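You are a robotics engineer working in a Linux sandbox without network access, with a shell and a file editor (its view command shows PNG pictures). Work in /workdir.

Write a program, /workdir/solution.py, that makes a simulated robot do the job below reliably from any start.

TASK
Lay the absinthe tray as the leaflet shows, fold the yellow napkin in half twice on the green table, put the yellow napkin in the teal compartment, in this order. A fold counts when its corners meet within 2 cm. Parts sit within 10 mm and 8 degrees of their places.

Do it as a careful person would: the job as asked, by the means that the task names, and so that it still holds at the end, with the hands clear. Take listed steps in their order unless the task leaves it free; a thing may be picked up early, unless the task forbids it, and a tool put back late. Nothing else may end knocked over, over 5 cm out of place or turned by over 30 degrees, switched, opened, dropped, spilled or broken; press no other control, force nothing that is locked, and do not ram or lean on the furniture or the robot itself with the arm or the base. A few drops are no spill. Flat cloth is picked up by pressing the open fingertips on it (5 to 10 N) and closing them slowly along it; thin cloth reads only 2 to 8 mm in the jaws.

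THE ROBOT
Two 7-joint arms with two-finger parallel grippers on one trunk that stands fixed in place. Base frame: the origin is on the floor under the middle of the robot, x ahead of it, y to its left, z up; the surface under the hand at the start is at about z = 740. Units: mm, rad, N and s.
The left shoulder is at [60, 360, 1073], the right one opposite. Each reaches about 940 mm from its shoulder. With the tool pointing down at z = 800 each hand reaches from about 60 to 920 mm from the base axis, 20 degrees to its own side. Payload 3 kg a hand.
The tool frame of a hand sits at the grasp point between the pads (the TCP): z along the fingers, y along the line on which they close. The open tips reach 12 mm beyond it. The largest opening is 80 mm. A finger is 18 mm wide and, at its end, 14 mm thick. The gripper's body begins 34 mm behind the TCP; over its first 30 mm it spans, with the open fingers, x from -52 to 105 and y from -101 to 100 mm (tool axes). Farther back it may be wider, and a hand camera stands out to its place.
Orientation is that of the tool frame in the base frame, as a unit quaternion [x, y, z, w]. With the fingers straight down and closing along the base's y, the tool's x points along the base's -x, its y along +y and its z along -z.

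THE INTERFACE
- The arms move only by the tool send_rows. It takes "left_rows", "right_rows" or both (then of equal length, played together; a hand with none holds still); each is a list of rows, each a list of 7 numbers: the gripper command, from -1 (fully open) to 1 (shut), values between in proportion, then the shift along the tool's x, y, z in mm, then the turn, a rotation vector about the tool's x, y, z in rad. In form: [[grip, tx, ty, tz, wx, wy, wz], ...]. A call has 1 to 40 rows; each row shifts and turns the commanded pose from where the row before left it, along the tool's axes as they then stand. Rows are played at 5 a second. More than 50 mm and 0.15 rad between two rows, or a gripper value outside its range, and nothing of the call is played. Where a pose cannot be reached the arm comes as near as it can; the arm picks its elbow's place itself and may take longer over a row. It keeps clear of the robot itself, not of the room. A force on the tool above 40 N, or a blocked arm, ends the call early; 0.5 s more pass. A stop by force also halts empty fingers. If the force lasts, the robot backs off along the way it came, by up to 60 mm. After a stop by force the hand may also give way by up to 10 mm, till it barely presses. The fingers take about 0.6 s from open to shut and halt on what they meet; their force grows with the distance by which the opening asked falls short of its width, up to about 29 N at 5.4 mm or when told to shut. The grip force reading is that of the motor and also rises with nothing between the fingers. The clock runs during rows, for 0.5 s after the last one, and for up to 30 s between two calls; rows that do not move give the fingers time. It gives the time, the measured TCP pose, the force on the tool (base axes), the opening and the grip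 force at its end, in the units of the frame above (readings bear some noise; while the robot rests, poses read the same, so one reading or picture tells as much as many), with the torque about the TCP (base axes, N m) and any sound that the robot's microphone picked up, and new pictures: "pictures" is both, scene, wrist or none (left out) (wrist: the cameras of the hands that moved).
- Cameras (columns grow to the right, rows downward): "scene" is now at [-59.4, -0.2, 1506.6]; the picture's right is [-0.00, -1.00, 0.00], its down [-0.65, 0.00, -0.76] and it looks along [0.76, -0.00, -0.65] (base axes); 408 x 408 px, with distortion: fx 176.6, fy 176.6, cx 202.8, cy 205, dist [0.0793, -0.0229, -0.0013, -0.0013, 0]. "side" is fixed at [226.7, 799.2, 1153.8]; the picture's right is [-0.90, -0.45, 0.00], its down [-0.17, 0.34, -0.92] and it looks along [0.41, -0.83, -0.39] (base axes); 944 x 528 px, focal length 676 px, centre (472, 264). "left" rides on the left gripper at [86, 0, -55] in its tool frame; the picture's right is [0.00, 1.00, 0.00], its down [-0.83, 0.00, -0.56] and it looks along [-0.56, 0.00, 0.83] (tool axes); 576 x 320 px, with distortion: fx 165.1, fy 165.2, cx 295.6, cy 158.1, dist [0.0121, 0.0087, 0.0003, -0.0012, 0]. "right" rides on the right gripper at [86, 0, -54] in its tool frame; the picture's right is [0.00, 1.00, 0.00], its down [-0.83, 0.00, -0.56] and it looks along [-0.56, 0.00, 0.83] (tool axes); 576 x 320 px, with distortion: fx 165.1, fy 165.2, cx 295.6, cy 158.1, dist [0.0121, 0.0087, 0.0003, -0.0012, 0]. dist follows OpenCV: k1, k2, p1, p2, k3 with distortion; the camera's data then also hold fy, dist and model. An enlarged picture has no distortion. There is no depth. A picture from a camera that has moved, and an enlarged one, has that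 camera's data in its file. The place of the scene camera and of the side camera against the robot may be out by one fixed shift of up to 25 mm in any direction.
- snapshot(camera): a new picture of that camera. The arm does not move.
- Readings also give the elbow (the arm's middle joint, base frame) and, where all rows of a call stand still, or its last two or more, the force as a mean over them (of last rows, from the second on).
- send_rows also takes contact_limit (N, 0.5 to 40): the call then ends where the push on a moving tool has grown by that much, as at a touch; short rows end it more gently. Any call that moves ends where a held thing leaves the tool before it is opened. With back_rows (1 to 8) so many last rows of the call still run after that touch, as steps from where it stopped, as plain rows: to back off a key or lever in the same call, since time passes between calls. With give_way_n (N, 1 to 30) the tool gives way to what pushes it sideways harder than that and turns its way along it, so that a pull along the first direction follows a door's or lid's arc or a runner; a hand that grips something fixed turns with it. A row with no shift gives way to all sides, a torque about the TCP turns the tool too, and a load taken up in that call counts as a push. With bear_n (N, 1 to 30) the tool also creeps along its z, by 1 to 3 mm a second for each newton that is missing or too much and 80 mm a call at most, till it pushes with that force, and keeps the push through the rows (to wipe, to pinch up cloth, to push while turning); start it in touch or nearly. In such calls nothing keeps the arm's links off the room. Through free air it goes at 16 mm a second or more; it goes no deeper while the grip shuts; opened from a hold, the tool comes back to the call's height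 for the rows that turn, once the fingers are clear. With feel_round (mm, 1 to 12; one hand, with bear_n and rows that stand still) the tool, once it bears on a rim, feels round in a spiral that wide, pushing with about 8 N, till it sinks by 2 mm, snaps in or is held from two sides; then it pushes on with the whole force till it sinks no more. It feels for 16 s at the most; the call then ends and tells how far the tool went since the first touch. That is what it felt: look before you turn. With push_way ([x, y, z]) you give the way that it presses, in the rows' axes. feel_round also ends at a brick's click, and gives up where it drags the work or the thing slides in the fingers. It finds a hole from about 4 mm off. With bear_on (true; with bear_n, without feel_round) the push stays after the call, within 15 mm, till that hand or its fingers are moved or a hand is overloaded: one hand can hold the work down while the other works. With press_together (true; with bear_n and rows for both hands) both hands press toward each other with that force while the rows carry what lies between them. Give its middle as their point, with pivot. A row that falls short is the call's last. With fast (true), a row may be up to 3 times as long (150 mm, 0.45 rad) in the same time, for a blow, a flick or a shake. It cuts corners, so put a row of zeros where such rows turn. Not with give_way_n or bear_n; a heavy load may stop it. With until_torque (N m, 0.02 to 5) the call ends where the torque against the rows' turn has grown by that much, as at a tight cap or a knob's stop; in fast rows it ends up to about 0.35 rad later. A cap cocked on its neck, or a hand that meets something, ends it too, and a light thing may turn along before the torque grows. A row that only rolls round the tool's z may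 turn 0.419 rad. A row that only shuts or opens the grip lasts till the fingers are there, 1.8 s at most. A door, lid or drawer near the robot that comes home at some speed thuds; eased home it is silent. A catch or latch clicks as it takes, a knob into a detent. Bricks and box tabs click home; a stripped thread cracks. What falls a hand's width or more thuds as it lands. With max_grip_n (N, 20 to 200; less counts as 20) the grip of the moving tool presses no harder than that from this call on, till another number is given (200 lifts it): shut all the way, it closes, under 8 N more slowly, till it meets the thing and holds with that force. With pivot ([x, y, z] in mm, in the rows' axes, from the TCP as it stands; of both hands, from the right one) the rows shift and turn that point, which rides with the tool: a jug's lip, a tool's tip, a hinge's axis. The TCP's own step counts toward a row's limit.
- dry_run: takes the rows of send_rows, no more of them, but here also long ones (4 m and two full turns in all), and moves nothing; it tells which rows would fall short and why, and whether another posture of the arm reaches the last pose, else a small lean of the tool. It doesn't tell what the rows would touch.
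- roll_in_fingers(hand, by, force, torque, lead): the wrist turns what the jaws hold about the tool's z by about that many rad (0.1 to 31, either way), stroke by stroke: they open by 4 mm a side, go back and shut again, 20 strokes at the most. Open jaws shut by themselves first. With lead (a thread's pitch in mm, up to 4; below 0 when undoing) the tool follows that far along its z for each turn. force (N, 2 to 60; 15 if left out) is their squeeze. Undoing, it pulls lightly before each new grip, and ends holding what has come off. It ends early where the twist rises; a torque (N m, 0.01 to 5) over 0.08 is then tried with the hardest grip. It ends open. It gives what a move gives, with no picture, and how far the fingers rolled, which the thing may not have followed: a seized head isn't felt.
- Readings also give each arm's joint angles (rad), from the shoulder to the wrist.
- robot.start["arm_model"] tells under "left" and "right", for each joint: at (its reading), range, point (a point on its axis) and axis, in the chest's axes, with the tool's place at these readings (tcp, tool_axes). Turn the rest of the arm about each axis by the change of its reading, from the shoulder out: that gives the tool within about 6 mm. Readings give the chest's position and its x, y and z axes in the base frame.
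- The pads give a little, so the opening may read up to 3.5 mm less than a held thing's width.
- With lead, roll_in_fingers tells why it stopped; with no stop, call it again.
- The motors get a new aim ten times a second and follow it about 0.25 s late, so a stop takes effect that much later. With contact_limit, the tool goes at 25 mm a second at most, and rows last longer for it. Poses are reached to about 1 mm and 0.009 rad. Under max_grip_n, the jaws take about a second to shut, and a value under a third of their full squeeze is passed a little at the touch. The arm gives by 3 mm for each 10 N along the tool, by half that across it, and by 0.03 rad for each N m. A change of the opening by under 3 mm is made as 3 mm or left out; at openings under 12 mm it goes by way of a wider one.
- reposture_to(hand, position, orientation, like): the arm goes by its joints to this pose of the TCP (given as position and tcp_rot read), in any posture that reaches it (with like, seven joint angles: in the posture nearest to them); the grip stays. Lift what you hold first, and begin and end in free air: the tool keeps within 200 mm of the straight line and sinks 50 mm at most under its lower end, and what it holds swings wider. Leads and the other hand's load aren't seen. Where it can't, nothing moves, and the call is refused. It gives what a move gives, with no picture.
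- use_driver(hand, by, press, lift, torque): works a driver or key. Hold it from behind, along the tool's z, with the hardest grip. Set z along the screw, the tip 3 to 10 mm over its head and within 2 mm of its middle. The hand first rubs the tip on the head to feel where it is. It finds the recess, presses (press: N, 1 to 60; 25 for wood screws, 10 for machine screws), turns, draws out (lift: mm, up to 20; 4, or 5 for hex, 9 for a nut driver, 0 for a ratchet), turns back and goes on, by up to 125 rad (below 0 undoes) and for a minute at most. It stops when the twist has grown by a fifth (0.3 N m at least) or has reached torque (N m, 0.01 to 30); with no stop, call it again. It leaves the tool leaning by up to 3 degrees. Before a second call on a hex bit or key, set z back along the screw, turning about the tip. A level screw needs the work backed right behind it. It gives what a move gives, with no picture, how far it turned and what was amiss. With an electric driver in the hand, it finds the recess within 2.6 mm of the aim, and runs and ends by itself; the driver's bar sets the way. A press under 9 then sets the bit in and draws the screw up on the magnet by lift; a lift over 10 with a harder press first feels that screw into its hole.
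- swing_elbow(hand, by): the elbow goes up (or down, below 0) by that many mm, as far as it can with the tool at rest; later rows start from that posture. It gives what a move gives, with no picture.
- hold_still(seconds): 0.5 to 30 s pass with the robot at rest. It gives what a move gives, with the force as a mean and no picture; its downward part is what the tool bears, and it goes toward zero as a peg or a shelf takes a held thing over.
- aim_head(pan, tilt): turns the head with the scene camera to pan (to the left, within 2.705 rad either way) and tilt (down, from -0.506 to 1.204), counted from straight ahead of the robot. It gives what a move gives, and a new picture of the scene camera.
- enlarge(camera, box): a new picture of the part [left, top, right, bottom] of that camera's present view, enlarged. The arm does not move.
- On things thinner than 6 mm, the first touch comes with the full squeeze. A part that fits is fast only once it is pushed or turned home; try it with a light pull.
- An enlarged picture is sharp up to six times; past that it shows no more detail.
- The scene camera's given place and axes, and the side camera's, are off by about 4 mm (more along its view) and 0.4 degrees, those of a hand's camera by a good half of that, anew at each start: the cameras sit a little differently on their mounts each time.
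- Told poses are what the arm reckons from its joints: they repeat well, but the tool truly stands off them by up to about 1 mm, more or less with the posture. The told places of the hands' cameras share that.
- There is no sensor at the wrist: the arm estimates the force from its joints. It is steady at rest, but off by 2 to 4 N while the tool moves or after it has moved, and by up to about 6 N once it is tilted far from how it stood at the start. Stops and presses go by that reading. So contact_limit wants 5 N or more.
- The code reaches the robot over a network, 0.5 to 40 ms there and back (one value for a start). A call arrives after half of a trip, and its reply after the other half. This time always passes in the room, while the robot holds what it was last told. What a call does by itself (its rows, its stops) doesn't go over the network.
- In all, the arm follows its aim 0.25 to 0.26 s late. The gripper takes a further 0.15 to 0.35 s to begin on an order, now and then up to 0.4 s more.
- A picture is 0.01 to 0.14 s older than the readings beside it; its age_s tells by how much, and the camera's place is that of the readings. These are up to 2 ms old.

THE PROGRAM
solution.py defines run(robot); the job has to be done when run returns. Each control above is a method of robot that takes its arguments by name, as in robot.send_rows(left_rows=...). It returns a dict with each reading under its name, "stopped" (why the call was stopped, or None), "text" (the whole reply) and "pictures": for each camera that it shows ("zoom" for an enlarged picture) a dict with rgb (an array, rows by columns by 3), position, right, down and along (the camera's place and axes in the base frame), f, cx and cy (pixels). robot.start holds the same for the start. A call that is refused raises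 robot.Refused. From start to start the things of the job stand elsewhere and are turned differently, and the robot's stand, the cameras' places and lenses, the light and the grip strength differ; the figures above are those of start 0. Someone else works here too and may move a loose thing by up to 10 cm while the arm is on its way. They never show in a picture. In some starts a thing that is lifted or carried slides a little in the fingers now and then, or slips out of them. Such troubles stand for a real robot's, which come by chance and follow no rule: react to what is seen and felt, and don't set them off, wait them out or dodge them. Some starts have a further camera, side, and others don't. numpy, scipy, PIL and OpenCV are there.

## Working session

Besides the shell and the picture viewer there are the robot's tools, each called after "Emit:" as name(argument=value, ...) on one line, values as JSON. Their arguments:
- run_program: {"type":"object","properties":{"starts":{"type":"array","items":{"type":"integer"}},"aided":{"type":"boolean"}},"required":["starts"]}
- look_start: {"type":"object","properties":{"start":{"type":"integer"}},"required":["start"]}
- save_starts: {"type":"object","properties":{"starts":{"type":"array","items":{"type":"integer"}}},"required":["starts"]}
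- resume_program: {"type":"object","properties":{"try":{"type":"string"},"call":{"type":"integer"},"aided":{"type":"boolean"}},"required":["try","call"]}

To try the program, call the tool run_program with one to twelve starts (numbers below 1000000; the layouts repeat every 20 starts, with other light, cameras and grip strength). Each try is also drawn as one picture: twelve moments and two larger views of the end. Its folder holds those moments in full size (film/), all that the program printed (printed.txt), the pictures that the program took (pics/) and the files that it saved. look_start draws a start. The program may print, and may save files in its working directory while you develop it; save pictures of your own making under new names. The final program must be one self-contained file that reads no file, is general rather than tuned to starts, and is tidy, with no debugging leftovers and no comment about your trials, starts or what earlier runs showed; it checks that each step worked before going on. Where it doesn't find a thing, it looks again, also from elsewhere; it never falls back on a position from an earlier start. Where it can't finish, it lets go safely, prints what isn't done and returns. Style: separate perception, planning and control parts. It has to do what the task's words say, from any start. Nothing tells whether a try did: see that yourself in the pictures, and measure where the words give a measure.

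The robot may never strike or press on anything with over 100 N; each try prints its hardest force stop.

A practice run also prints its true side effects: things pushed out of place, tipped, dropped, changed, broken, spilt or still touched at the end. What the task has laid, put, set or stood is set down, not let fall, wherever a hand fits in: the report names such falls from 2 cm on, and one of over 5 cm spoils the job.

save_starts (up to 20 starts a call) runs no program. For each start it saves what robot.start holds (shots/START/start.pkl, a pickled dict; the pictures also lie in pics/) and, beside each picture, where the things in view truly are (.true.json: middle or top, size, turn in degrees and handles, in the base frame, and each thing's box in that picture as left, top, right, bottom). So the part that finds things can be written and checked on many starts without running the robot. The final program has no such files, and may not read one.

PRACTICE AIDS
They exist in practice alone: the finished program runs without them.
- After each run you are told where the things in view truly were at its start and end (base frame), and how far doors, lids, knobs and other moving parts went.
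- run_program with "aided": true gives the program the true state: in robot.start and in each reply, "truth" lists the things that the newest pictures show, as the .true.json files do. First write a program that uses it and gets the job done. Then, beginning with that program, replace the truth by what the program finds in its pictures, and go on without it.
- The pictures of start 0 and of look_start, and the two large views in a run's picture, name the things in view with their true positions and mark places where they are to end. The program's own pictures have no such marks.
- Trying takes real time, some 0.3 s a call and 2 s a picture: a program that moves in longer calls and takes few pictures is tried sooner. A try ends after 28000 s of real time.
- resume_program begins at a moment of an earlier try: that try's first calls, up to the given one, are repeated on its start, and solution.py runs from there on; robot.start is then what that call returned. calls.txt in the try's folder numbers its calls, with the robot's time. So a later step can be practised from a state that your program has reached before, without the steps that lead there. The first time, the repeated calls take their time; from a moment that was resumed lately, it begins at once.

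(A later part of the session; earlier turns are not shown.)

```bash
cd /workdir && cat dev/aided_eyes.py dev/trace.py dev/b_aided.sh dev/pk.py dev/pv.py dev/fk.sh dev/fake.py
```

```text
import pickle, os
KEYS = dict(carafe='carafe', saucer='saucer', glass='glass', spoon='slotted spoon', cube='cube', rest='rest', tray='tray', leaflet='leaflet', table='table', napkin='napkin')
def log(*a):
    open('log.txt', 'a').write(' '.join(np.array2string(x, precision=1, suppress_small=True, separator=',').replace(' ', '').replace('\n', '') if isinstance(x, np.ndarray) else str(x) for x in a) + '\n')
def true_frames(truth):
    out = {}
    for t in truth or []:
        for k, e in KEYS.items():
            if not t['name'].endswith(e): continue
            if k == 'napkin': out[k] = np.array(t['own_corners']); continue
            if k == 'table': out[k] = np.array([t['top'][0] - 350, t['top'][1], 740, 0.]); continue
            yaw = t['yaw'] * DEG + dict(spoon=math.pi, rest=math.pi / 2, leaflet=math.pi / 2).get(k, 0)
            f = np.array([*t['centre'][:2], t['foot_top_z'][0], wrap(yaw)])
            if k == 'leaflet': f = placed(f, (-96.5, 0, 0, 0))
            out[k] = f
    return out
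class Eyes:
    def __init__(s, robot, arms):
        s.robot, s.arms, s.scene, s.n = robot, arms, {}, 0
        s.mount = {}; s.truth = true_frames(robot.start['truth']); s.raw = {}
        for h in HANDS:
            pic = robot.start['pictures'][h]; p = arms.pose(h); R = tool_axes(p)
            s.mount[h] = (R.T @ (np.array(pic['position']) - p[:3]), R.T @ np.array([pic['right'], pic['down'], pic['along']]).T, pic)
        s.head = robot.start['pictures']['scene']
        os.makedirs('v', exist_ok=True)
    def shoot(s, hand, box, tag, **kw):
        r = s.robot.enlarge(camera=hand, box=[float(b) for b in box]); z = dict(r['pictures']['zoom']); T = true_frames(r['truth'])
        for k, f in T.items():
            if k in s.truth and k != 'napkin' and k != kw.get('held') and distance(f, s.truth[k]) > 4 and k != kw.get('name'): log('  MOVED', k, s.truth[k], f)
        s.truth.update(T); s.raw.update({t['name']: t for t in r['truth']})
        z['rgb'] = cv2.imencode('.png', z['rgb'])[1]
        pickle.dump(dict(pic=z, hand=hand, tag=tag, truth=dict(s.truth), seen=list(T), raw=r['truth'], pose=s.arms.pose(hand) if hand in HANDS else None, opening=s.arms.opening(hand) if hand in HANDS else None, scene={k: v.copy() for k, v in s.scene.items()}, **kw), open('v/%03d_%s.pkl' % (s.n, tag), 'wb')); s.n += 1
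        return T
    def box(s, hand, P, span):
        t, A, pic = s.mount[hand]; p = s.arms.pose(hand); R = tool_axes(p); q = (R @ A).T @ (P - p[:3] - R @ t); H, W = pic['rgb'].shape[:2]
        hh = np.clip(span / 2 * pic['f'] / q[2], H / 12, H / 2); hw = hh * W / H
        u = np.clip(pic['cx'] + pic['f'] * q[0] / q[2], hw, W - hw); v = np.clip(pic['cy'] + pic['f'] * q[1] / q[2], hh, H - hh)
        return u - hw, v - hh, u + hw, v + hh
    def overview(s, hand):
        pic = s.mount[hand][2]; hh = 100; hw = 180; u, v = pic['cx'], 320 - hh - 18
        s.shoot(hand, (u - hw, v - hh, u + hw, v + hh), 'survey')
    def take_stock(s, views):
        s.napkin = s.truth['napkin']
        for k, f in s.truth.items():
            if k != 'napkin': s.scene[k] = f.copy()
        if 'leaflet' in s.scene and not hasattr(s, 'read'):
            s.read = 1; h = 'left' if s.scene['leaflet'][1] > 0 else 'right'
            s.shoot('scene', (120, 150, 290, 320), 'head')
    def find(s, hand, name, span):
        old = s.scene[name].copy(); T = s.shoot(hand, s.box(hand, old[:3] + UP * HEIGHT[name], span), 'find_' + name, name=name, span=span)
        if name not in T: raise Trouble('the %s is not where it was' % name)
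        s.scene[name] = T[name].copy()
        if SYMMETRY[name] == 24: s.scene[name][3] = old[3]
        elif name == 'cube': s.scene[name][3] = old[3] + wrap(T[name][3] - old[3], math.pi / 2)
        d = s.scene[name] - old; d[3] = wrap(d[3]) / DEG
        log('find', hand, name, span, s.scene[name], 'd', d, 'tilt', s.tilt(name))
        return s.scene[name]
    def tilt(s, name): return [t.get('tilt') for n, t in s.raw.items() if n.endswith(KEYS[name])][0]
    def inhand(s, hand, name, tag):
        t = [t for n, t in s.raw.items() if n.endswith(KEYS[name])][0]; p = s.arms.pose(hand)
        log('  held', name, tag, (np.array(t['centre']) - p[:3]) @ tool_axes(p), 'yaw %.0f' % (wrap(t['yaw'] * DEG - p[3]) / DEG), 'tilt', t.get('tilt'), 'foot', t['foot_top_z'][0], 'open', s.arms.opening(hand), 'z %.1f' % p[2], 'F', s.arms.reading[hand + '_contact_force'])
    def dev(s, hand, name, tag):
        s.shoot(hand, (0, 0, 576, 320), tag + '_' + name, held=name); s.inhand(hand, name, tag)
    def before_setting_down(s, hand, name, held, final):
        T = s.shoot(hand, (0, 0, 576, 320), 'hover_' + name, held=name, final=final, grasp=held); s.inhand(hand, name, 'hover')
        for k in ('tray', 'saucer', 'glass', 'spoon'):
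            if k in T and k != name: s.scene[k] = T[k].copy()
        return held
    def corners(s, tag, way=math.pi / 4):
        C = s.truth['napkin']; L = seen_from([*C.mean(0), way], C) * [1, -1, 1]
        log('NAP', tag, 'S %.1f' % max(np.linalg.norm(a - b) for a in C for b in C), L.round().astype(int), 'at', C.mean(0), 'open', s.arms.opening('left'), s.arms.opening('right'), 't', s.arms.reading['time_s']); return C
    def headshot(s, P, span, tag):
        pic = s.head; q = np.array([pic['right'], pic['down'], pic['along']]) @ (P - np.array(pic['position'])); hh = max(34, span / 2 * pic['f'] / q[2])
        u = np.clip(pic['cx'] + pic['f'] * q[0] / q[2], hh, 408 - hh); v = np.clip(pic['cy'] + pic['f'] * q[1] / q[2], hh, 408 - hh)
        s.shoot('scene', (u - hh, v - hh, u + hh, v + hh), tag); return s.corners(tag)
    def flat_napkin(s, hand, P):
        s.shoot(hand, s.box(hand, P, 420), 'flat'); s.napkin = s.truth['napkin']; return s.napkin
    def napkin_sides(s, corners):
        for h, k in zip(HANDS, ((0, 3), (1, 2))): s.shoot(h, s.box(h, corners[list(k)].mean(0), 230), 'side')
        return s.truth['napkin']
    def strip(s, hand, P):
        s.shoot(hand, s.box(hand, P, 240), 'strip'); C = s.corners('strip'); c = C[0] + C[3] - C[1] - C[2]
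        return np.array([*C.mean(0)[:2], TABLE + 1, bearing(c) - math.pi / 2])
    def corner_spread(s, P):
        C = s.headshot(P, 150, 'held'); return max(np.linalg.norm(a - b) for a in C for b in C)
    def folded(s, hand, P):
        s.shoot(hand, s.box(hand, P, 330), 'folded'); C = s.corners('folded'); z = pickle.load(open('v/%03d_folded.pkl' % (s.n - 1), 'rb'))['pic']
        a = cv2.GaussianBlur(cv2.imdecode(z['rgb'], 1), (0, 0), 1).astype('f4'); m = ((a[..., 0] > a[..., 1] * 1.05) & (a[..., 1] > a[..., 2] * 1.7) & (a[..., 1] > a[..., 0] * .55) & (a[..., 0] > 40)).astype('u1')
        uv = max(cv2.findContours(m, cv2.RETR_EXTERNAL, cv2.CHAIN_APPROX_NONE)[0], key=cv2.contourArea)[:, 0] + .5
        v = ((uv - [z['cx'], z['cy']]) / z['f']) @ np.array([z['right'], z['down']]) + z['along']; O = z['position'] + v * ((746 - z['position'][2]) / v[:, 2:])
        X = C.mean(0); g = unit((np.array([t for n, t in s.raw.items() if n.endswith('napkin')][0]['centre']) - X) * [1, 1, 0]); F = [*X, bearing(g)]; L = seen_from(F, O)
        cuts = [L[abs(L[:, 0] - a) < 3, 1] for a in (130, 145, 160)]
        K = placed(F, (145 + np.mean([np.ptp(q) for q in cuts]) / 2, np.mean([(q.max() + q.min()) / 2 for q in cuts]), 0))
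        return X, K
    def loose_corners_from_head(s, P):
        return s.headshot(P, 200, 'push').mean(0)
    def overhang(s, hand, P):
        s.shoot(hand, s.box(hand, P, 150), 'over'); C = s.corners('over'); return np.array([C[:, 0].min(), C[:, 1].mean(), 740])
    def napkin_in_tray(s, hand, P):
        s.shoot(hand, s.box(hand, P, 330), 'end'); s.corners('end')
        log('   centre', seen_from(s.scene['tray'], [t for n, t in s.raw.items() if n.endswith('napkin')][0]['centre']) - COMPARTMENT); return True

_next = Planner.next_transfer
def _traced(self, name, napkin):
    import time; t = time.process_time(); m = _next(self, name, napkin)
    log('PLAN', name, m.hand, 'cost %.1f' % m.cost, 'spot', m.spot, 'yaw %.0f pitch %.0f rel roll %.0f spin %.0f' % (wrap(m.grasp[3] + self.scene[name][3]) / DEG, m.grasp[4] / DEG, m.release[5] / DEG, m.spin / DEG), 'cpu %.1f' % (time.process_time() - t)); return m
Planner.next_transfer = _traced
_play = Arms.play
def _tplay(self, paths, **kw):
    r = _play(self, paths, **kw)
    for h, p in paths.items():
        e = self.pose(h)[:3] - p[-1][:3]
        if r or np.linalg.norm(e) > 4: log('  STOP', h, str(r)[:70], e, self.pose(h), [t for t in self.reading['text'].split('\n') if 'short' in t])
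    return r
Arms.play = _tplay
_lay = TrayLayer.lay
def _tlay(self, name):
    r = _lay(self, name)
    if r: log('LAID', name, np.array(self.planner.misfit(name)) * [1, 1, 1 / DEG], 't', self.arms.reading['time_s'])
    return r
TrayLayer.lay = _tlay

_lane = ClothPlanner.lane
def _tlane(self, *a):
    import time; t = time.process_time(); r = _lane(self, *a); log('LANE F', self.scene['table'][0], r[:2], 'cpu %.1f' % (time.process_time() - t)); return r
ClothPlanner.lane = _tlane
_run = run
def run(robot):
    import traceback
    try: _run(robot)
    except Exception: log(traceback.format_exc()); print('EXC')
#!/bin/bash
cd /workdir; cat src/0_head.py src/1_geometry.py dev/aided_eyes.py src/3_planning.py src/3b_cloth_planning.py src/4_control.py src/5_task.py src/6_cloth.py dev/trace.py "$@" > solution.py
import pickle,glob,cv2,numpy as np
def load(f):
    d=pickle.load(open(f,'rb')); d['pic']['rgb']=cv2.imdecode(d['pic']['rgb'],1); d['file']=f; return d
def sheet(ims,cols=3,w=None,out='/tmp/m.png',labels=None):
    ims=[np.ascontiguousarray(i if i.ndim==3 else np.dstack([i]*3)).astype('u1') for i in ims]
    if w: ims=[cv2.resize(i,(w,int(i.shape[0]*w/i.shape[1])),interpolation=cv2.INTER_AREA if w<i.shape[1] else cv2.INTER_CUBIC) for i in ims]
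    H=max(i.shape[0] for i in ims); W=max(i.shape[1] for i in ims); rows=-(-len(ims)//cols); S=np.zeros((H*rows,W*cols,3),'u1')
    for k,i in enumerate(ims):
        if labels: i=i.copy(); cv2.putText(i,str(labels[k]),(3,13),0,.42,(255,0,255),1)
        S[k//cols*H:k//cols*H+i.shape[0],k%cols*W:k%cols*W+i.shape[1]]=i
    cv2.imwrite(out,S[...,::-1])
if __name__=='__main__':
    import sys
    fs=[f for p in sys.argv[3:] for f in sorted(glob.glob(p))]
    sheet([load(f)['pic']['rgb'] for f in fs],int(sys.argv[1]),int(sys.argv[2]),labels=[f.split('start')[-1].replace('/v/',' ')[:-4] for f in fs])
import sys,os; os.environ['OMP_NUM_THREADS']='1'; sys.path[:0]=['/workdir','/workdir/dev']
import time
from pk import *
for f_ in ('0_head','1_geometry','2_perception'): exec(compile(open(f'/workdir/src/{f_}.py').read(),f_,'exec'))
np.set_printoptions(precision=2,suppress=True,linewidth=200)
class NS: pass
def camera(D,h):
    E=[d for d in D if d['hand']==h and d['tag']=='survey'][:3]; c=Camera.__new__(Camera); p=E[0]['pic']; R=tool_axes(E[0]['pose'])
    c.told=c.place=(p['position']-E[0]['pose'][:3])@R; c.axes=picture_axes(p)@R; c.hand=h; c.calibrate([d['pic'] for d in E]); return c
def run_of(r,pat='*'):
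    S=[load(f) for f in sorted(glob.glob(r+'/v/*survey.pkl'))[:8]]; C={h:camera(S,h) for h in HANDS}
    D=[load(f) for f in sorted(glob.glob(r+'/v/%s.pkl'%pat))]
    for d in D:
        if d['hand'] in C: d['view']=C[d['hand']].view(d['pic'],d['pose'],d['opening'])
    return C,D
RUNS=sorted(glob.glob('/workdir/runs/059*'))
def ortho(v,fr,z,hx,hy,s):
    X,Y=np.meshgrid(np.arange(-hx,hx+s/2,s),np.arange(hy,-hy-s/2,-s)); m=v.pixels(placed(fr,np.dstack([X,Y,X*0+z]))).astype('f4')
    return cv2.remap(v.rgb,m,None,cv2.INTER_CUBIC).astype('f4'),cv2.remap(v.clear,m,None,cv2.INTER_LINEAR)[...,None]
def mean_ortho(L,z,hx,hy,s,step=10):
    A=[ortho(v,fr,z,hx,hy,s) for v,fr in L]; im=np.clip(1.5*sum(a*c for a,c in A)/(sum(c for a,c in A)+1e-6),0,255).astype('u1')
    for x in np.arange(-(hx//step)*step,hx+1,step):
        for y in np.arange(-(hy//step)*step,hy+1,step): cv2.circle(im,(int(round((x+hx)/s)),int(round((hy-y)/s))),1 if x and y else 2,(255,0,255),-1)
    return im
rm -f /tmp/fake/log.txt; export OMP_NUM_THREADS=1; cd /workdir; bash dev/b_aided.sh; (python3 dev/fake.py 0 1 2 3 4 5 6 7 8 9 > /tmp/a.txt 2>&1 & python3 dev/fake.py 10 11 12 13 14 15 16 17 18 19 >/tmp/b.txt 2>&1; wait); cat /tmp/a.txt /tmp/b.txt | awk '/SHORT/{n++; if(n>2) next} !/SHORT|looking/{n=0} !/looking/{print}' | cut -c1-220
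grep PLAN /tmp/fake/log.txt | awk '{print $NF}' | sort -n | tail -8 | xargs;  grep clamp /tmp/fake/log.txt | awk '{print $3}' | xargs; grep PLAN /tmp/fake/log.txt | awk '$5>6{print $2,$5}' | xargs
"""kinematic rehearsal of the whole program with a joint-level arm model"""
import sys,os,pickle,time; sys.path[:0]=['/workdir','/workdir/dev']; os.makedirs('/tmp/fake',exist_ok=True); os.chdir('/tmp/fake')
from solution import *
import solution
from tr import truth
np.set_printoptions(precision=2,suppress=True,linewidth=200)
class Chain:
    def __init__(s,m): s.at=np.array(m['at']); s.P=np.array(m['point'])+[0,0,1073]; s.A=np.array([unit(a) for a in m['axis']]); s.tcp=np.array(m['tcp'])+[0,0,1073]; s.R=np.array(m['tool_axes']).T; s.range=np.array(m['range'])
    def fk(s,q):
        R=np.eye(3); t=np.zeros(3); P=[];A=[]
        for p,a,Ri in zip(s.P,s.A,Rotation.from_rotvec(s.A*(q-s.at)[:,None]).as_matrix()):
            P.append(R@p+t); A.append(R@a); t=t+R@(p-Ri@p); R=R@Ri
        x=R@s.tcp+t; P=np.array(P); A=np.array(A); s.pts=P
        return x,R@s.R,np.vstack([np.cross(A,x-P).T/1000,A.T])
    def step(s,q,X,RR,n=3):
        for i in range(n):
            x,R,J=s.fk(q); e=np.r_[(X-x)/1000,Rotation.from_matrix(RR@R.T).as_rotvec()]
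            d=J.T@np.linalg.solve(J@J.T+1e-4*np.eye(6),e); d*=min(1,.25/max(1e-9,np.abs(d).max())); q=np.clip(q+d,*s.range.T)
        return q
class Refused(Exception): pass
class Fake:
    Refused=Refused
    def __init__(s,k):
        s.start=pickle.load(open(f'/workdir/shots/{k}/start.pkl','rb')); s.T=list(truth(k).values()); s.start['truth']=s.T; s.r=dict(s.start); s.calls=0; s.rows=0; s.rep=0; s.thick=3
        s.C={h:Chain(s.start['arm_model'][h]) for h in HANDS}; s.hist=[]; s.tag=''; s.short=0
    def put(s,h,q):
        x,R,_=s.C[h].fk(q); s.r[h+'_joint angles']=q; s.r[h+'_position']=x; s.r[h+'_tcp_rot']=Rotation.from_matrix(R).as_quat(); s.r[h+'_elbow']=s.C[h].pts[3]; s.hist.append((s.tag,h,q.copy(),x,s.C[h].pts[3].copy()))
    def send_rows(s,**kw):
        s.calls+=1; s.r['text']=''; s.r['stopped']=None
        for h in HANDS:
            X=np.array(s.r[h+'_position']); R=Rotation.from_quat(s.r[h+'_tcp_rot']); q=np.array(s.r[h+'_joint angles'])
            for row in kw.get(h+'_rows',[]):
                assert np.linalg.norm(row[1:4])<=50 and np.linalg.norm(row[4:])<=.15,row
                for k in range(2):
                    q=s.C[h].step(q,X+R.apply(row[1:4])*(k+1)/2,(R*Rotation.from_rotvec(np.array(row[4:])*(k+1)/2)).as_matrix(),2+k)
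                X=X+R.apply(row[1:4]); R=R*Rotation.from_rotvec(row[4:]); s.put(h,q); s.r[h+'_opening']=max(s.thick,40*(1-row[0])); s.rows+=1
                if np.linalg.norm(X-s.r[h+'_position'])>6: s.r['text']='fall short'; s.short+=1; print('   SHORT',s.tag,h,q,X); break
        return dict(s.r)
    def dry_run(s,**kw):
        for h in HANDS:
            X=np.array(s.r[h+'_position']); R=Rotation.from_quat(s.r[h+'_tcp_rot']); q=np.array(s.r[h+'_joint angles'])
            for row in kw.get(h+'_rows',[]):
                for k in range(8): q=s.C[h].step(q,X+R.apply(row[1:4])*(k+1)/8,(R*Rotation.from_rotvec(np.array(row[4:])*(k+1)/8)).as_matrix(),3)
                X=X+R.apply(row[1:4]); R=R*Rotation.from_rotvec(row[4:])
                if np.linalg.norm(X-s.C[h].fk(q)[0])>2: return dict(text='fall short')
        return dict(text='')
    def reposture_to(s,hand,position,orientation,like):
        s.rep+=1; d=np.abs(np.array(like)-s.r[hand+'_joint angles']).max()
        q0=np.array(s.r[hand+'_joint angles']); q1=s.C[hand].step(np.array(like),np.array(position),Rotation.from_quat(orientation).as_matrix(),10); s.dev=max(getattr(s,'dev',0),np.linalg.norm(s.C[hand].fk((q0+q1)/2)[0]-position))
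        if d>1.5: print('   big reposture',s.tag,hand,np.array(s.r[hand+'_joint angles']),np.array(position))
        s.put(hand,s.C[hand].step(np.array(like),np.array(position),Rotation.from_quat(orientation).as_matrix(),30)); return dict(s.r)
class FakeEyes:
    def __init__(s,robot,arms):
        s.robot=robot; s.scene=true_frames(robot.T); s.napkin=s.scene.pop('napkin'); s.arms=arms
        s.scene.setdefault('leaflet',np.array([s.scene['table'][0]+420,0,740,0.])); s.scene.setdefault('rest',placed(s.scene['spoon'],(-19,0,-18,math.pi/2)))
    def find(s,h,n,span): s.robot.thick=sum(GRIPS[n][2:])/2; return s.scene[n]
    def before_setting_down(s,h,n,held,f): return held
    def flat_napkin(s,h,P): s.robot.thick=3; return s.napkin
    def napkin_sides(s,c): return c
    def strip(s,h,P): return np.array([*P[:2]-75*heading(-45*DEG)[:2],741,-45*DEG])
    def corner_spread(s,P): return 18
    def folded(s,h,P): return P-[100,0,0],P+[110,0,0]
    def loose_corners_from_head(s,P): return P
    def overhang(s,h,P): return P
    def napkin_in_tray(s,h,P): return True
    def __getattr__(s,n): return lambda *a,**k: None
solution.Eyes=FakeEyes
_p=Worker.persist
def persist(self,what,step,tries): self.arms.robot.tag=what[4:].replace(' is not','').replace(' is folded only once','2')[:10]; _p(self,what,step,min(tries,4))
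Worker.persist=persist
if __name__=='__main__':
  for k in (map(int,sys.argv[1:]) if sys.argv[1:] else range(20)):
    r=Fake(k); t=time.time(); solution._run(r); out={}
    for tag,h,q,x,e in r.hist:
        m=np.minimum(q-r.C[h].range[:,0],r.C[h].range[:,1]-q); m[3]+=.2; j=m.argmin()
        if m[j]<out.get(tag,(9,))[0]: out[tag]=(m[j],h[0]+str(j+1))
    print(k,'calls',r.calls,'rows',r.rows,'rep',r.rep,'dev %.0f'%getattr(r,'dev',0),' '.join('%s:%.2f(%s)'%(t_[:8].replace(' ','_'),*v) for t_,v in out.items() if v[0]<.4),'j1/3/5 max',np.abs([h[2][[0,2,4]] for h in r.hist]).max(0),'%.0fs'%(time.time()-t),flush=True)
    pickle.dump(r.hist,open(f'h{k}.pkl','wb'))
```

```bash
cd /workdir && ls runs | sed 's/_start.*//' | uniq -c | tail -22 | xargs; ls runs/059*/ -d; ls runs/059_start*/v | head -100 | xargs; cat dev/t_surv.py dev/t_surv2.py dev/t_find.py dev/t_held.py dev/t_sp.py
```

```text
1 043 1 044 12 045 1 046 1 047 1 048 12 049 12 050 6 051 4 052 1 053 9 054 12 055 1 056 6 057 1 058 12 059 4 060 12 061 12 062 6 063 12 064
runs/059_start241/
runs/059_start242/
runs/059_start243/
runs/059_start245/
runs/059_start246/
runs/059_start247/
runs/059_start249/
runs/059_start250/
runs/059_start251/
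runs/059_start252/
runs/059_start257/
runs/059_start259/
runs/059_start241/v: 000_survey.pkl 001_survey.pkl 002_survey.pkl 003_survey.pkl 004_survey.pkl 005_survey.pkl 006_head.pkl 007_find_carafe.pkl 008_find_carafe.pkl 009_hover_carafe.pkl 010_down_carafe.pkl 011_find_carafe.pkl 012_find_carafe.pkl 013_find_carafe.pkl 014_hover_carafe.pkl 015_down_carafe.pkl 016_find_carafe.pkl 017_find_saucer.pkl 018_find_saucer.pkl 019_survey.pkl 020_survey.pkl 021_survey.pkl 022_survey.pkl 023_survey.pkl 024_survey.pkl 025_find_saucer.pkl 026_find_saucer.pkl 027_survey.pkl 028_survey.pkl 029_survey.pkl 030_survey.pkl 031_survey.pkl 032_survey.pkl 033_find_saucer.pkl 034_find_saucer.pkl 035_survey.pkl 036_survey.pkl 037_survey.pkl 038_survey.pkl 039_survey.pkl 040_survey.pkl 041_find_saucer.pkl 042_find_saucer.pkl 043_hover_saucer.pkl 044_down_saucer.pkl 045_find_saucer.pkl 046_find_glass.pkl 047_find_glass.pkl 048_hover_glass.pkl 049_down_glass.pkl 050_find_glass.pkl 051_find_spoon.pkl 052_find_spoon.pkl 053_hover_spoon.pkl 054_down_spoon.pkl 055_find_spoon.pkl 056_find_spoon.pkl 057_find_spoon.pkl 058_hover_spoon.pkl 059_down_spoon.pkl 060_find_spoon.pkl 061_find_cube.pkl 062_find_cube.pkl 063_hover_cube.pkl 064_down_cube.pkl 065_find_cube.pkl 066_find_cube.pkl 067_find_cube.pkl 068_hover_cube.pkl 069_down_cube.pkl 070_find_cube.pkl 071_flat.pkl 072_side.pkl 073_side.pkl 074_strip.pkl 075_hang.pkl 076_held.pkl 077_held.pkl 078_folded.pkl 079_push.pkl 080_push.pkl 081_push.pkl 082_over.pkl 083_hangX.pkl 084_end.pkl runs/059_start242/v: 000_survey.pkl 001_survey.pkl 002_survey.pkl 003_survey.pkl 004_survey.pkl 005_survey.pkl 006_head.pkl 007_find_carafe.pkl 008_find_carafe.pkl 009_hover_carafe.pkl 010_down_carafe.pkl 011_find_carafe.pkl
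import sys; sys.path[:0]=['/workdir/dev']
from pv import *
out={}
for r in RUNS[int(sys.argv[1])::2]:
    C,D=run_of(r,'*survey')
    for k in sorted({0,len(D)-6}):
        V=[d['view'] for d in D[k:k+6]]; T=D[k+5]['truth']
        for n in 'leaflet tray rest saucer carafe spoon cube glass'.split():
            if n not in T: print('no truth',n,r); continue
            z=758 if n=='spoon' else 740
            if abs(T[n][2]-z)<3:
              t=time.time(); g=np.array([600,0,z,0.]); reach=(400,640) if n!='table' else (400,0)
              m=locate(n,V,g,reach,dict(table=0,leaflet=.25).get(n,4)); t=time.time()-t
            else: m=locate(n,V,T[n]+[3,-3,0,.03],14,.2); t=0; g=np.array([600,0,z,0.])
            e=(m.frame-T[n])[:2]*[1,n!='table']; ey=wrap(m.frame[3]-T[n][3],2*math.pi/SYMMETRY.get(n,2 if n=='rest' else 1))/DEG*(SYMMETRY.get(n,1)<24)
            for v in V: v.cross_out(MODELS[n],T[n])
            f=locate(n,V,g,reach,dict(table=0,leaflet=.25).get(n,4))
            out.setdefault(n+' laid'*(t==0),[]).append((m.fit,f.fit,*e,ey,t,r[-3:]+'/%d'%k,f.frame[:2].round()))
pickle.dump(out,open('/tmp/o%s.pkl'%sys.argv[1],'wb'))
import pickle,numpy as np; np.set_printoptions(precision=2,suppress=True,linewidth=200)
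a,b=[pickle.load(open('/tmp/o%d.pkl'%i,'rb')) for i in (0,1)]
for n in {**a,**b}:
    O=a.get(n,[])+b.get(n,[])
    A=np.array([o[:6] for o in O]); ok=np.hypot(A[:,2],A[:,3])<8
    print(n,len(O),'fit min %.2f med %.2f false max %.2f ratio %.2f'%(A[ok,0].min(),np.median(A[ok,0]),A[:,1].max(),(A[ok,1]/A[ok,0]).max()),O[A[:,1].argmax()][6:],'err',A[ok,2:5].mean(0),'sd',A[ok,2:5].std(0),'max',abs(A[ok,2:5]).max(0),'t %.2f'%A[:,5].mean())
    for o,k in zip(O,ok):
        if not k: print('    BAD',np.array(o[:6]),o[6])
import sys; sys.path[:0]=['/workdir/dev']
from pv import *
rng=np.random.default_rng(0); out=[]
for r in RUNS:
    C,D=run_of(r,'*find*')
    for d in D:
        n=d['name']
        if n not in d['seen'] or (sys.argv[1:] and n not in sys.argv[1:]): continue
        T=d['truth'][n]; reach={300:120,200:50,150:35}[d['span']]; g=T+[*rng.uniform(-.7,.7,2)*reach,0,rng.uniform(-.2,.2)]; t=time.time()
        m=locate(n,[d['view']],g,reach,.35); t=time.time()-t
        e=seen_from([*T[:3],d['pose'][3]],m.frame[:3])[:2]; ey=wrap(m.frame[3]-T[3],2*math.pi/SYMMETRY[n])/DEG*(SYMMETRY[n]<24)
        v=d['view']; keep=v.clear.copy(); L=np.concatenate([np.c_[np.concatenate(l.lines)*1.15,np.full(len(np.concatenate(l.lines)),l.z)] for l in MODELS[n]]); v.hide(placed(T,L)); f=locate(n,[v],g,reach,.35).fit; v.clear=keep
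        out.append((n,d['span'],T[2]>765 or d['span']==200,m.fit,f,*e,ey,t,d['file'][18:]))
for n in PARTS:
    for sp in (300,150,200):
        O=[o for o in out if o[0]==n and o[1]==sp]
        if not O: continue
        A=np.array([o[3:9] for o in O]); ok=np.hypot(A[:,2],A[:,3])<4
        print(n,sp,len(O),'fit min %.2f med %.2f false max %.2f'%(A[ok,0].min(),np.median(A[ok,0]),A[:,1].max()),'err',A[ok,2:5].mean(0),'sd',A[ok,2:5].std(0),'max',abs(A[ok,2:5]).max(0),'t %.2f'%A[:,5].mean())
        for o,k in zip(O,ok):
            if not k: print('    BAD',np.array(o[3:9]),o[9])
import sys; sys.path[:0]=['/workdir/dev']
from pv import *
def carried(pose,held):
    yaw=pose[3]-held[3]; return np.array([*pose[:3]-placed((0,0,0,yaw),held[:3]),yaw])
for n in PARTS:
  for r in RUNS:
    C,D=run_of(r,'*hover_'+n)
    for d in D:
        G=carried(d['pose'],d['grasp']); T=d['truth'][n]; F=[*G[:3],d['pose'][3]]; raw=[t for t in d['raw'] if t['name'].endswith(n)][0]
        m=locate(n,[d['view']],G,25 if n=='spoon' else 10,.1); s='%s %s slide %s tilt %s seen %s fit %.2f'%(n,d['file'][23:32],seen_from(F,T[:3]).round(1),raw['tilt'],seen_from(F,m.frame[:3])[:2].round(1),m.fit)
        if d['final']:
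            for u in dict(carafe=['tray'],saucer=['tray'],glass=['saucer'],spoon=['glass'],cube=['spoon'])[n]:
                m=locate(u,[d['view']],d['truth'][u]+[2,-3,0,.01],12,.05); s+='  | %s %s %.1f fit %.2f'%(u,(m.frame-d['truth'][u])[:2].round(1),(m.frame-d['truth'][u])[3]/DEG,m.fit)
        print(s)
import sys; sys.path[:0]=['/workdir/dev']
from pv import *
import pv
COLOURS['steel']=((0.25,0.15,0.4),(0.3,0.22,2.5))
VAR={'a':([Layer(2,[SPOON_OUTLINE],'steel',1),Layer(2,SPOON_SLOTS,None,.5)],3),'b':([Layer(2,[SPOON_OUTLINE],'steel',1),Layer(2,SPOON_SLOTS,None,.5)],2),'c':([Layer(2,[SPOON_OUTLINE],'steel',1)],3)}
out={}
for r in RUNS[int(sys.argv[1])::2]:
    C,D=run_of(r,'00?_survey'); V=[d['view'] for d in D]; T=D[-1]['truth']
    for n in 'leaflet tray rest saucer carafe'.split():
        for v in V: v.cross_out(MODELS[n],T[n])
    keep=[v.clear.copy() for v in V]; s=r[-3:]
    for k,(M,c) in VAR.items():
        MODELS['spoon']=M; CELL['spoon']=c
        for v,q in zip(V,keep): v.clear=q.copy()
        step=1.2*c/75; m=search(M,V,T['spoon']+[1,1,0,.02],10,step*np.arange(-2,3),c); m2=locate('spoon',V,T['spoon']+[1,1,0,.02],10,.1)
        for v in V: v.cross_out(M,T['spoon'])
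        f=search(M,V,np.array([T['table'][0]+350,0,758,0]),(340,620),np.arange(0,6.28,step),c); f2=locate('spoon',V,f.frame,5,.1)
        s+=' | %s true %.2f %.2f false %.2f %.2f'%(k,m.fit,m2.fit,f.fit,f2.fit)
    print(s,flush=True)
```

View /workdir/start0/pics/000_side.png

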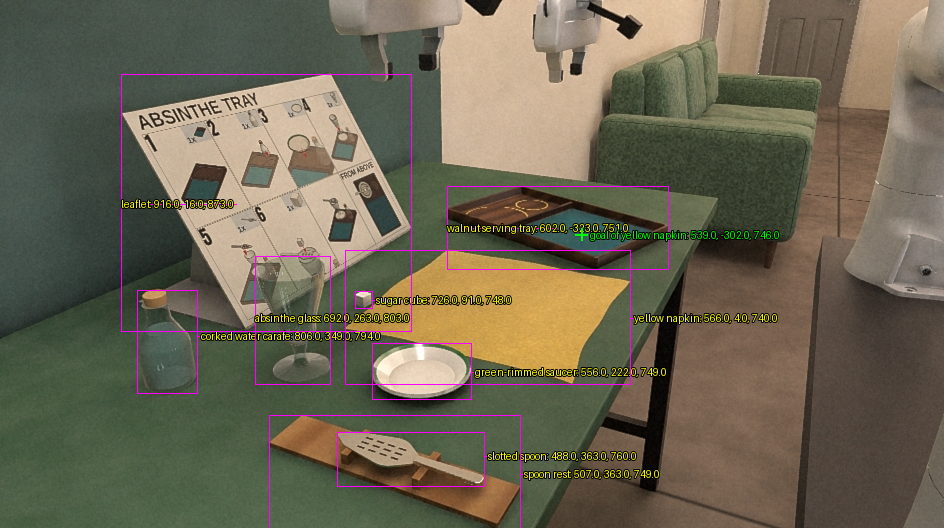

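```bash
cd /workdir && python3 dev/pk.py 4 480 'runs/059_start24[1235]/v/*flat.pkl' 'runs/059_start24[12]/v/*side.pkl' 'runs/059_start24[1235]/v/*strip.pkl' 'runs/059_start24[1235]/v/*folded.pkl' 'runs/059_start24[1235]/v/*over.pkl' 'runs/059_start24[1235]/v/*end.pkl'
```

```text
(no output)
```

View /tmp/m.png

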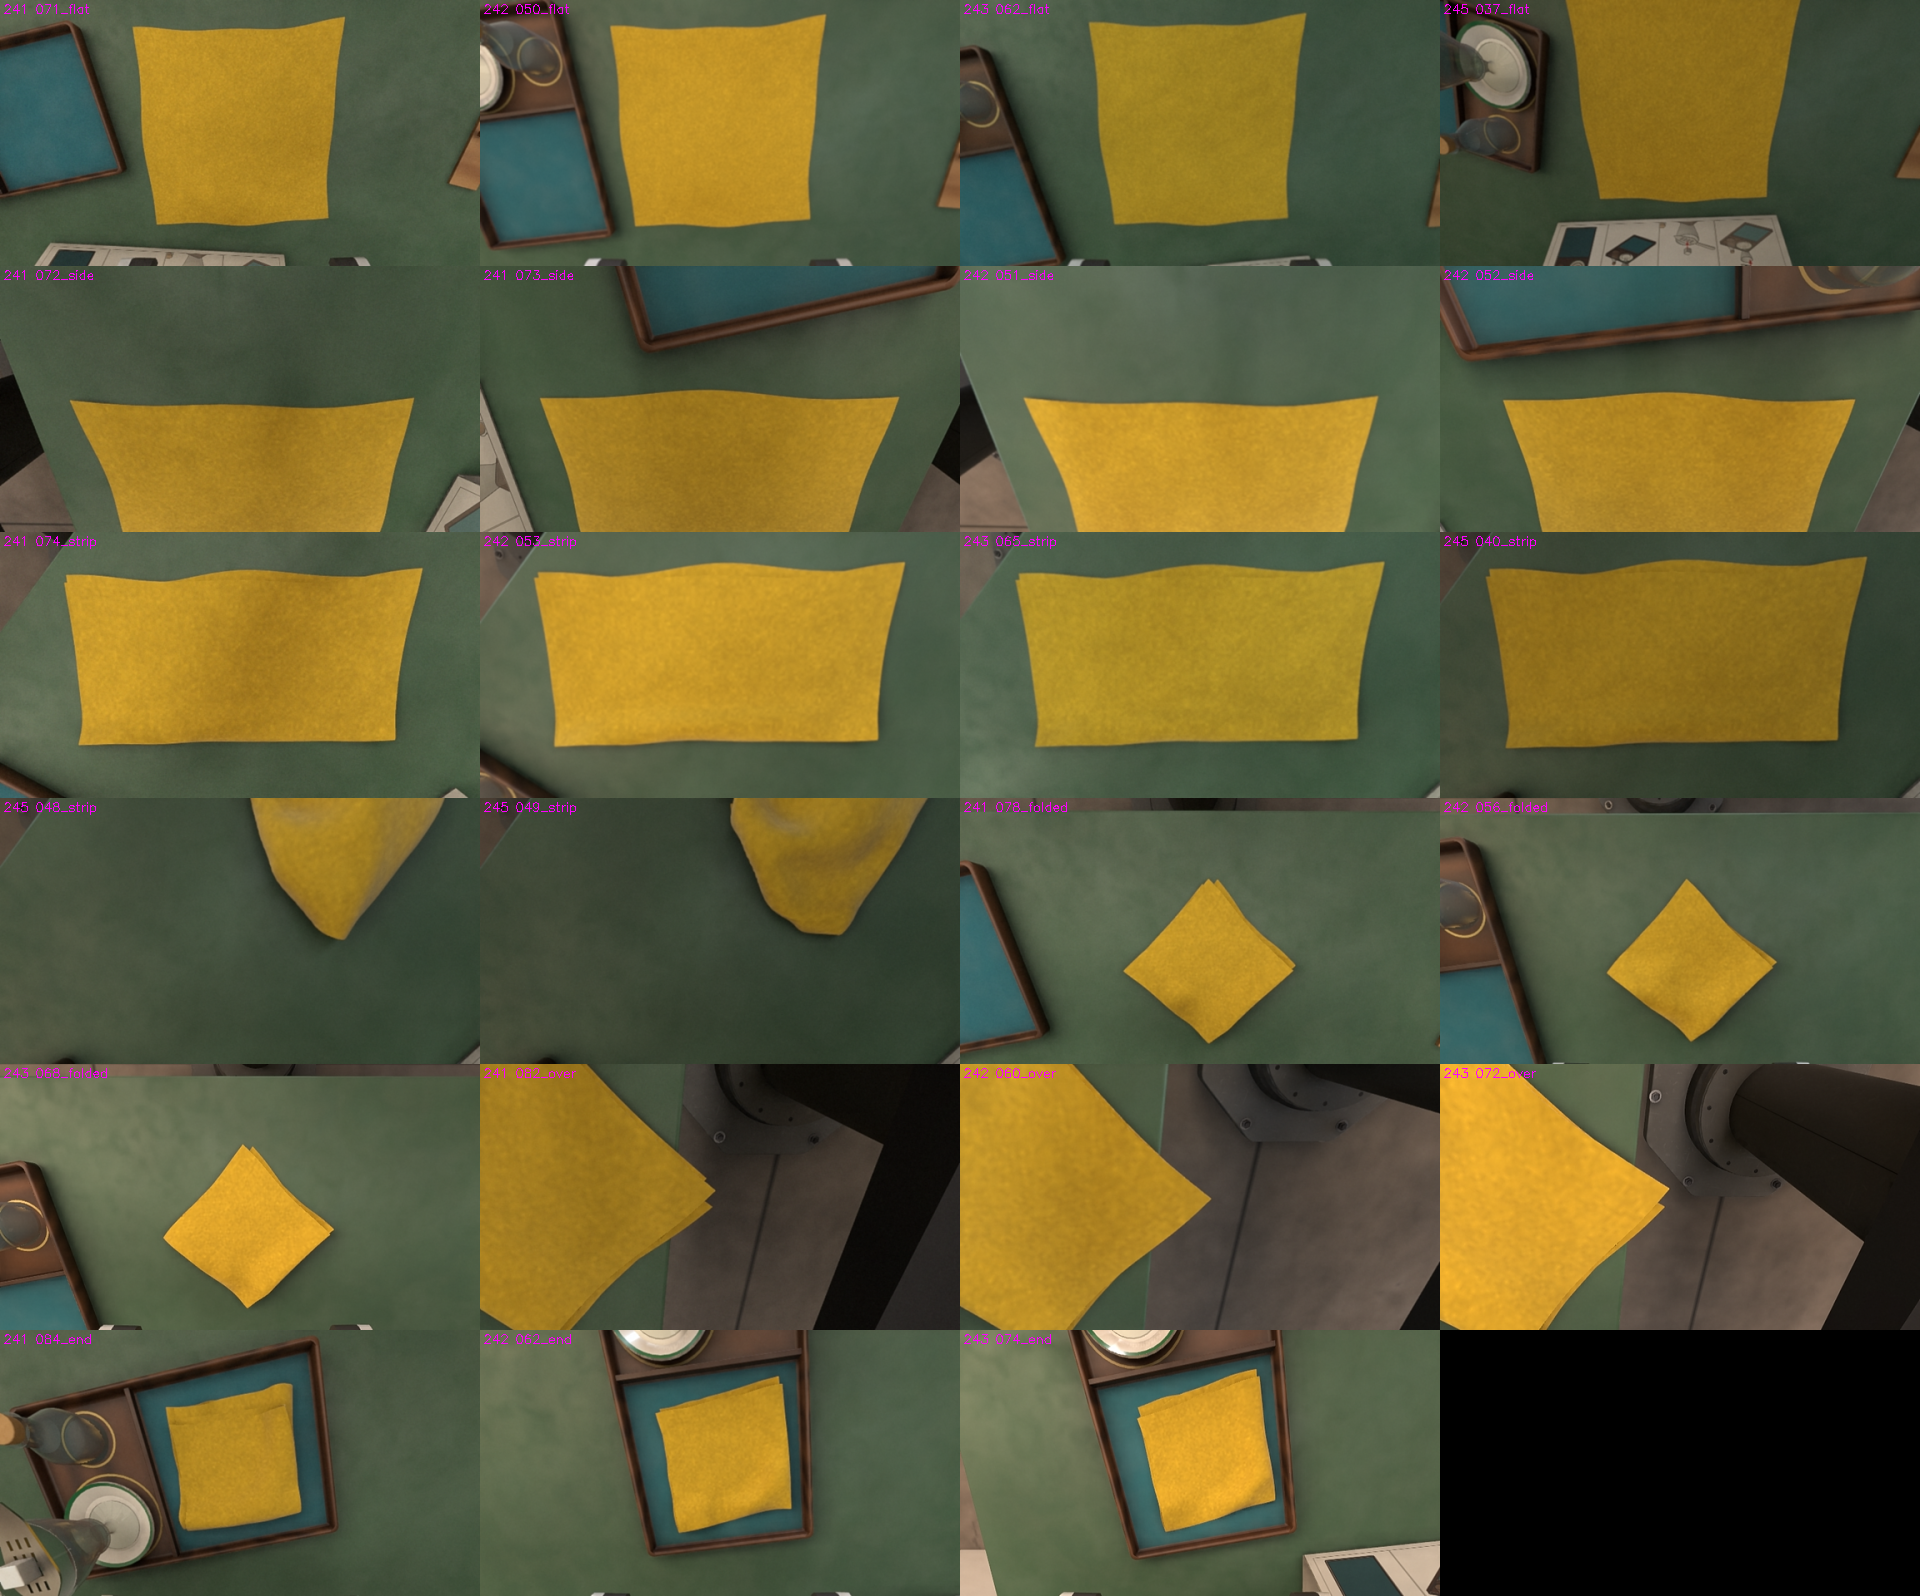

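```bash
cd /workdir && ls runs/064*/v | sed 's/[0-9]*_//' | sort | uniq -c | xargs; ls runs/062*/v | sed 's/[0-9]*_//' | sort | uniq -c | xargs; cat dev/wid.py; sed -n 1,200p dev/c4.py | cut -c1-260; python3 dev/pk.py 6 320 'runs/059_start24[1236]/v/*held.pkl' 'runs/059_start25[0127]/v/*held.pkl' 'runs/059_start24[1236]/v/*push.pkl'
```

```text
11 11 down.pkl 11 folded.pkl 11 free.pkl 12 head.pkl 12 lay_0_fast.pkl 11 lay_0_skim.pkl 11 lay_30_slow.pkl 12 lay_35_fast.pkl 11 lay_35_skim.pkl 12 lay_70_skim.pkl 11 over.pkl 34 push.pkl 11 rel2.pkl 1 runs/start341/v: 1 runs/start345/v: 1 runs/start348/v: 1 runs/start361/v: 1 runs/start364/v: 1 runs/start365/v: 1 runs/start368/v: 1 runs/start379/v: 1 runs/start381/v: 1 runs/start384/v: 1 runs/start399/v: 1 runs/start401/v: 12 strip.pkl
11 33 down.pkl 34 folded.pkl 12 free.pkl 12 head.pkl 14 lay_0_3.pkl 1 lay_20_3.pkl 13 lay_25_3.pkl 1 lay_38_3.pkl 12 lay_45_3.pkl 12 lay_65_0.pkl 19 lay_65_3.pkl 33 over.pkl 100 push.pkl 11 rel0.pkl 11 rel1.pkl 11 rel2.pkl 1 runs/start300/v: 1 runs/start301/v: 1 runs/start304/v: 1 runs/start305/v: 1 runs/start308/v: 1 runs/start319/v: 1 runs/start320/v: 1 runs/start321/v: 1 runs/start324/v: 1 runs/start325/v: 1 runs/start328/v: 1 runs/start339/v: 12 strip.pkl
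import glob,re,numpy as np,json
R=[]
for f in sorted(glob.glob('/workdir/runs/06[1-9]*/log.txt')+glob.glob('/workdir/runs/059*/log.txt')):
    for l in open(f):
        m=re.match(r'NAP (lay\S*|held) S (\S+) (\S+)',l)
        if m:
            C=np.array(json.loads(m[3])); y=C[:,1]; W=max((y[0]+y[3])/2,(y[1]+y[2])/2)-y.min(); R.append((W,float(m[2]),y[1]-y[0],C[0,0]-C[1,0]))
R=np.array(R)
for lo,hi in ((0,5),(5,7),(7,9),(9,11),(11,13),(13,16),(16,99)):
    s=R[(R[:,0]>=lo)&(R[:,0]<hi),1]; print(lo,hi,len(s),np.sort(s).round().astype(int))

def variant(tag):
    for i in range(99):
        try:
            os.mkdir('/tmp/var_%s_%d' % (tag, i)); return i
        except FileExistsError: pass
def tilted(pose, rotvec):
    R = Rotation.from_rotvec(rotvec) * Rotation.from_matrix(tool_axes(pose)) * Rotation.from_euler('y', math.pi)
    a = R.as_euler('ZYX') * [1, -1, -1]; a[0] = pose[3] + wrap(a[0] - pose[3]); return np.array([*pose[:3], *a])
def carry_r(f, end, keys, holds, **kw):
    keys = np.array(keys, float); frames = placed(end, keys * [1, 1, 1, 0]); P = pair_paths(frames, holds); ax = heading(end[3] + math.pi / 2)
    f.arms.move({h: [tilted(p, ax * r) for p, r in zip(P[h], keys[:, 3])] for h in HANDS}, slack=15, **kw)
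def keys2(y0, kind):
    k = [(-210, -y0, 140, 0), (-200, -y0, 130, 0)]
    if kind == 0: return k + [(-105, -y0 / 2, 55, 0), (-45, -y0 / 5, 8, 0), (0, 0, 8, 0)]
    if kind == 1: return k + [(-105, -y0 / 2, 55, .2), (-45, -y0 / 5, 14, .35), (0, 0, 14, .35)]
    if kind == 2: return k + [(-105, -y0 / 2, 75, .5), (-45, -y0 / 5, 48, .8), (0, 0, 48, .8), (0, 0, 20, .35), (0, 0, 8, 0)]
    if kind == 3: return k + [(-150, -y0 / 2, 92, 0), (-105, 0, 55, 0), (-45, 0, 8, 0), (0, 0, 8, 0)]
    if kind == 4: return k + [(-105, -y0 * .8, 55, 0), (-45, -y0 / 2, 8, 0), (0, 0, 8, 0)]
def fold1(f, kind):
    arms = f.arms; corners = f.eyes.truth['napkin']
    frame, holds = f.planner.side_pinches(corners)
    for hand, path in pair_paths([shifted(frame, UP * 190)], holds).items(): f.worker.travel(hand, path[0], 60)
    laying = f.planner.first_laying(holds, f.postures())
    f.carry([shifted(frame, UP * 50), shifted(frame, UP * 4)], holds, step=30)
    arms.wait(HANDS, 6, bear_n=7); arms.jaws(HANDS, 0, jaw_step=4, rest=0, bear_n=7); arms.wait(HANDS, 3)
    frame, holds = f.holds(frame[3]); hanging = shifted(frame, UP * 172)
    f.carry([hanging], holds, step=15)
    f.carry([(hanging + laying[0]) / 2, laying[0]], holds, step=20, turn=0.08, rest=3)
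    k = [(-180, 0, 140, 0)]
    k += [[(-120, 0, 97, 0), (0, 0, 6, 0)], [(-120, 0, 97, .2), (-20, 0, 16, .4), (0, 0, 16, .4)],
          [(-120, 0, 97, .5), (-40, 0, 50, .8), (0, 0, 50, .8), (0, 0, 20, .35), (0, 0, 6, 0)],
          [(-120, 0, 97, .5), (-40, 0, 50, .8), (0, 0, 50, .8), (-8, 0, 20, .35), (-12, 0, 6, 0)]][kind]
    end = shifted(laying[-1], -UP * 6)
    if kind == 0: carry_r(f, end, [(-180,0,150,0),(-120,0,97,0),(0,0,6,0)], holds, step=48)
    else: carry_r(f, end, [(-250,0,172,0)], holds, step=15, rest=3); carry_r(f, end, [(-250,0,152,0),(-170,0,122,0),(-100,0,80,0),(0,0,6,0)], holds, step=30)
    f.let_go(); f.middle = placed(laying[-1], (-55, 0, -18))
def fold2(f, lays):
    arms = f.arms; C = f.eyes.headshot(f.middle, 300, 'strip'); c = C[0] + C[3] - C[1] - C[2]
    strip = np.array([*C.mean(0)[:2], TABLE + 1, bearing(c) - math.pi / 2])
    f.pinch_crease(strip); f.eyes.corners('pinch2')
    way, across = strip[3] + math.pi / 2, heading(strip[3])
    frame, holds = f.holds(way)
    f.carry([placed(frame, (-20, 0, TABLE + 190.5 - frame[2], 0))], holds, step=15, rest=2)
    arms.nudge({'left': -12 * across, 'right': 12 * across}, step=1, contact_limit=5)
    frame, holds = f.holds(way)
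    laying = f.planner.second_laying(holds, f.postures()); end = shifted(laying[-1], -UP * 8)
    loose = placed(laying[-1], (-150, 70, -22))
    for n, (y0, kind) in enumerate(lays):
        k, step = dict(skim=([(-280,-y0,185,0),(-280,-y0,152,0),(-190,-.55*y0,125,0),(-105,-.1*y0,78,0),(-20,0,8,0),(0,0,8,0)], 30),
                       fast=([(-210,-y0,185,0),(-210,-y0,152,0),(-150,-y0/2,97,0),(-105,0,60,0),(-30,0,8,0),(0,0,8,0)], 45),
                       slow=([(-210,-y0,185,0)] + keys2(y0, 3), 15))[kind]
        if n: carry_r(f, end, [(-105, -15, 100, 0), (-155, -y0, 185, 0), k[0]], holds, step=25, rest=3)
        else: f.carry([placed(end, k[0])], holds, step=20, turn=0.07, rest=3)
        carry_r(f, end, k[1:], holds, step=step)
        C = f.eyes.headshot(loose, 150, 'lay_%d_%s' % (y0, kind))
    f.let_go(); f.middle = placed(laying[-1], (-75, -5, -18))

def diag(f, tag, P):
    C = f.eyes.headshot(P, 300, tag); c = np.array([t for n, t in f.eyes.raw.items() if n.endswith('napkin')][0]['centre'])
    L = seen_from([*C.mean(0), bearing(C.mean(0) - c)], C)
    log('DIAG', tag, 'S %.1f' % max(np.linalg.norm(a - b) for a in C for b in C), L.round().astype(int)); return C, c
def release(f, pose, way, kind):
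    arms = f.arms
    if kind == 0:
        arms.jaws(['right'], 36, jaw_step=12, rest=0)
        arms.move({'right': [shifted(pose, 12 * way + UP * 12), shifted(pose, 25 * way + UP * 60)]}, step=10, slack=10)
    if kind == 1:
        arms.play({'right': [np.append(pose, 54)]}, rest=1)
        arms.play({'right': [shifted(pose, 22 * way + UP * 3)]}, step=11, rest=2)
        arms.move({'right': [shifted(pose, 24 * way + UP * 60)]}, step=10, slack=10)
    if kind == 2:
        arms.play({'right': [np.append(pose, 76)]}, rest=4)
        arms.move({'right': [shifted(pose, UP * 60)]}, step=10, slack=10)
def cycle(f, kind, tray):
    arms = f.arms
    if not f.clamp(f.push_to_edge()): raise Trouble('clamp')
    if tray: path, way = f.planner.tray_laying()
    else:
        p = arms.pose('right'); way = heading(math.pi); end = np.array([f.scene['table'][0] + 70, p[1], TABLE + 14, math.pi])
        path = [within_reach('right', placed(end, (*q, -math.pi / 2, 0, 0))) for q in f.planner.TRAY_LAYING]
    arms.move({'right': f.planner.peeling(arms.pose('right'))}, step=15, rest=2)
    f.worker.travel('right', path[0], load=f.planner.HANGING, step=25); arms.wait(['right'], 3)
    arms.move({'right': path[1:]}, step=15, slack=10)
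    diag(f, 'down', path[-1][:3]); release(f, path[-1], way, kind)
    C, c = diag(f, 'rel%d' % kind, path[-1][:3]); f.middle = c
    if tray: log('   centre', seen_from(f.scene['tray'], c) - COMPARTMENT, seen_from([*path[-1][:3], bearing(way)], C.mean(0)))
def run(robot):
    import traceback
    try:
        v = variant('c4'); w = Worker(robot); f = NapkinFolder(w); w.eyes.shoot('scene', (60, 120, 348, 408), 'head'); w.eyes.read = 1; w.eyes.take_stock([])
        log('VAR', v); fold1(f, v // 6)
        L = [(0, 'skim'), (35, 'fast'), (70, 'skim'), (0, 'fast'), (35, 'skim'), (30, 'slow')]
        fold2(f, L[v % 6:] + L[:v % 6]); diag(f, 'free', f.middle)
        cycle(f, 2, 1)
    except Exception: log(traceback.format_exc()); print('EXC')
```

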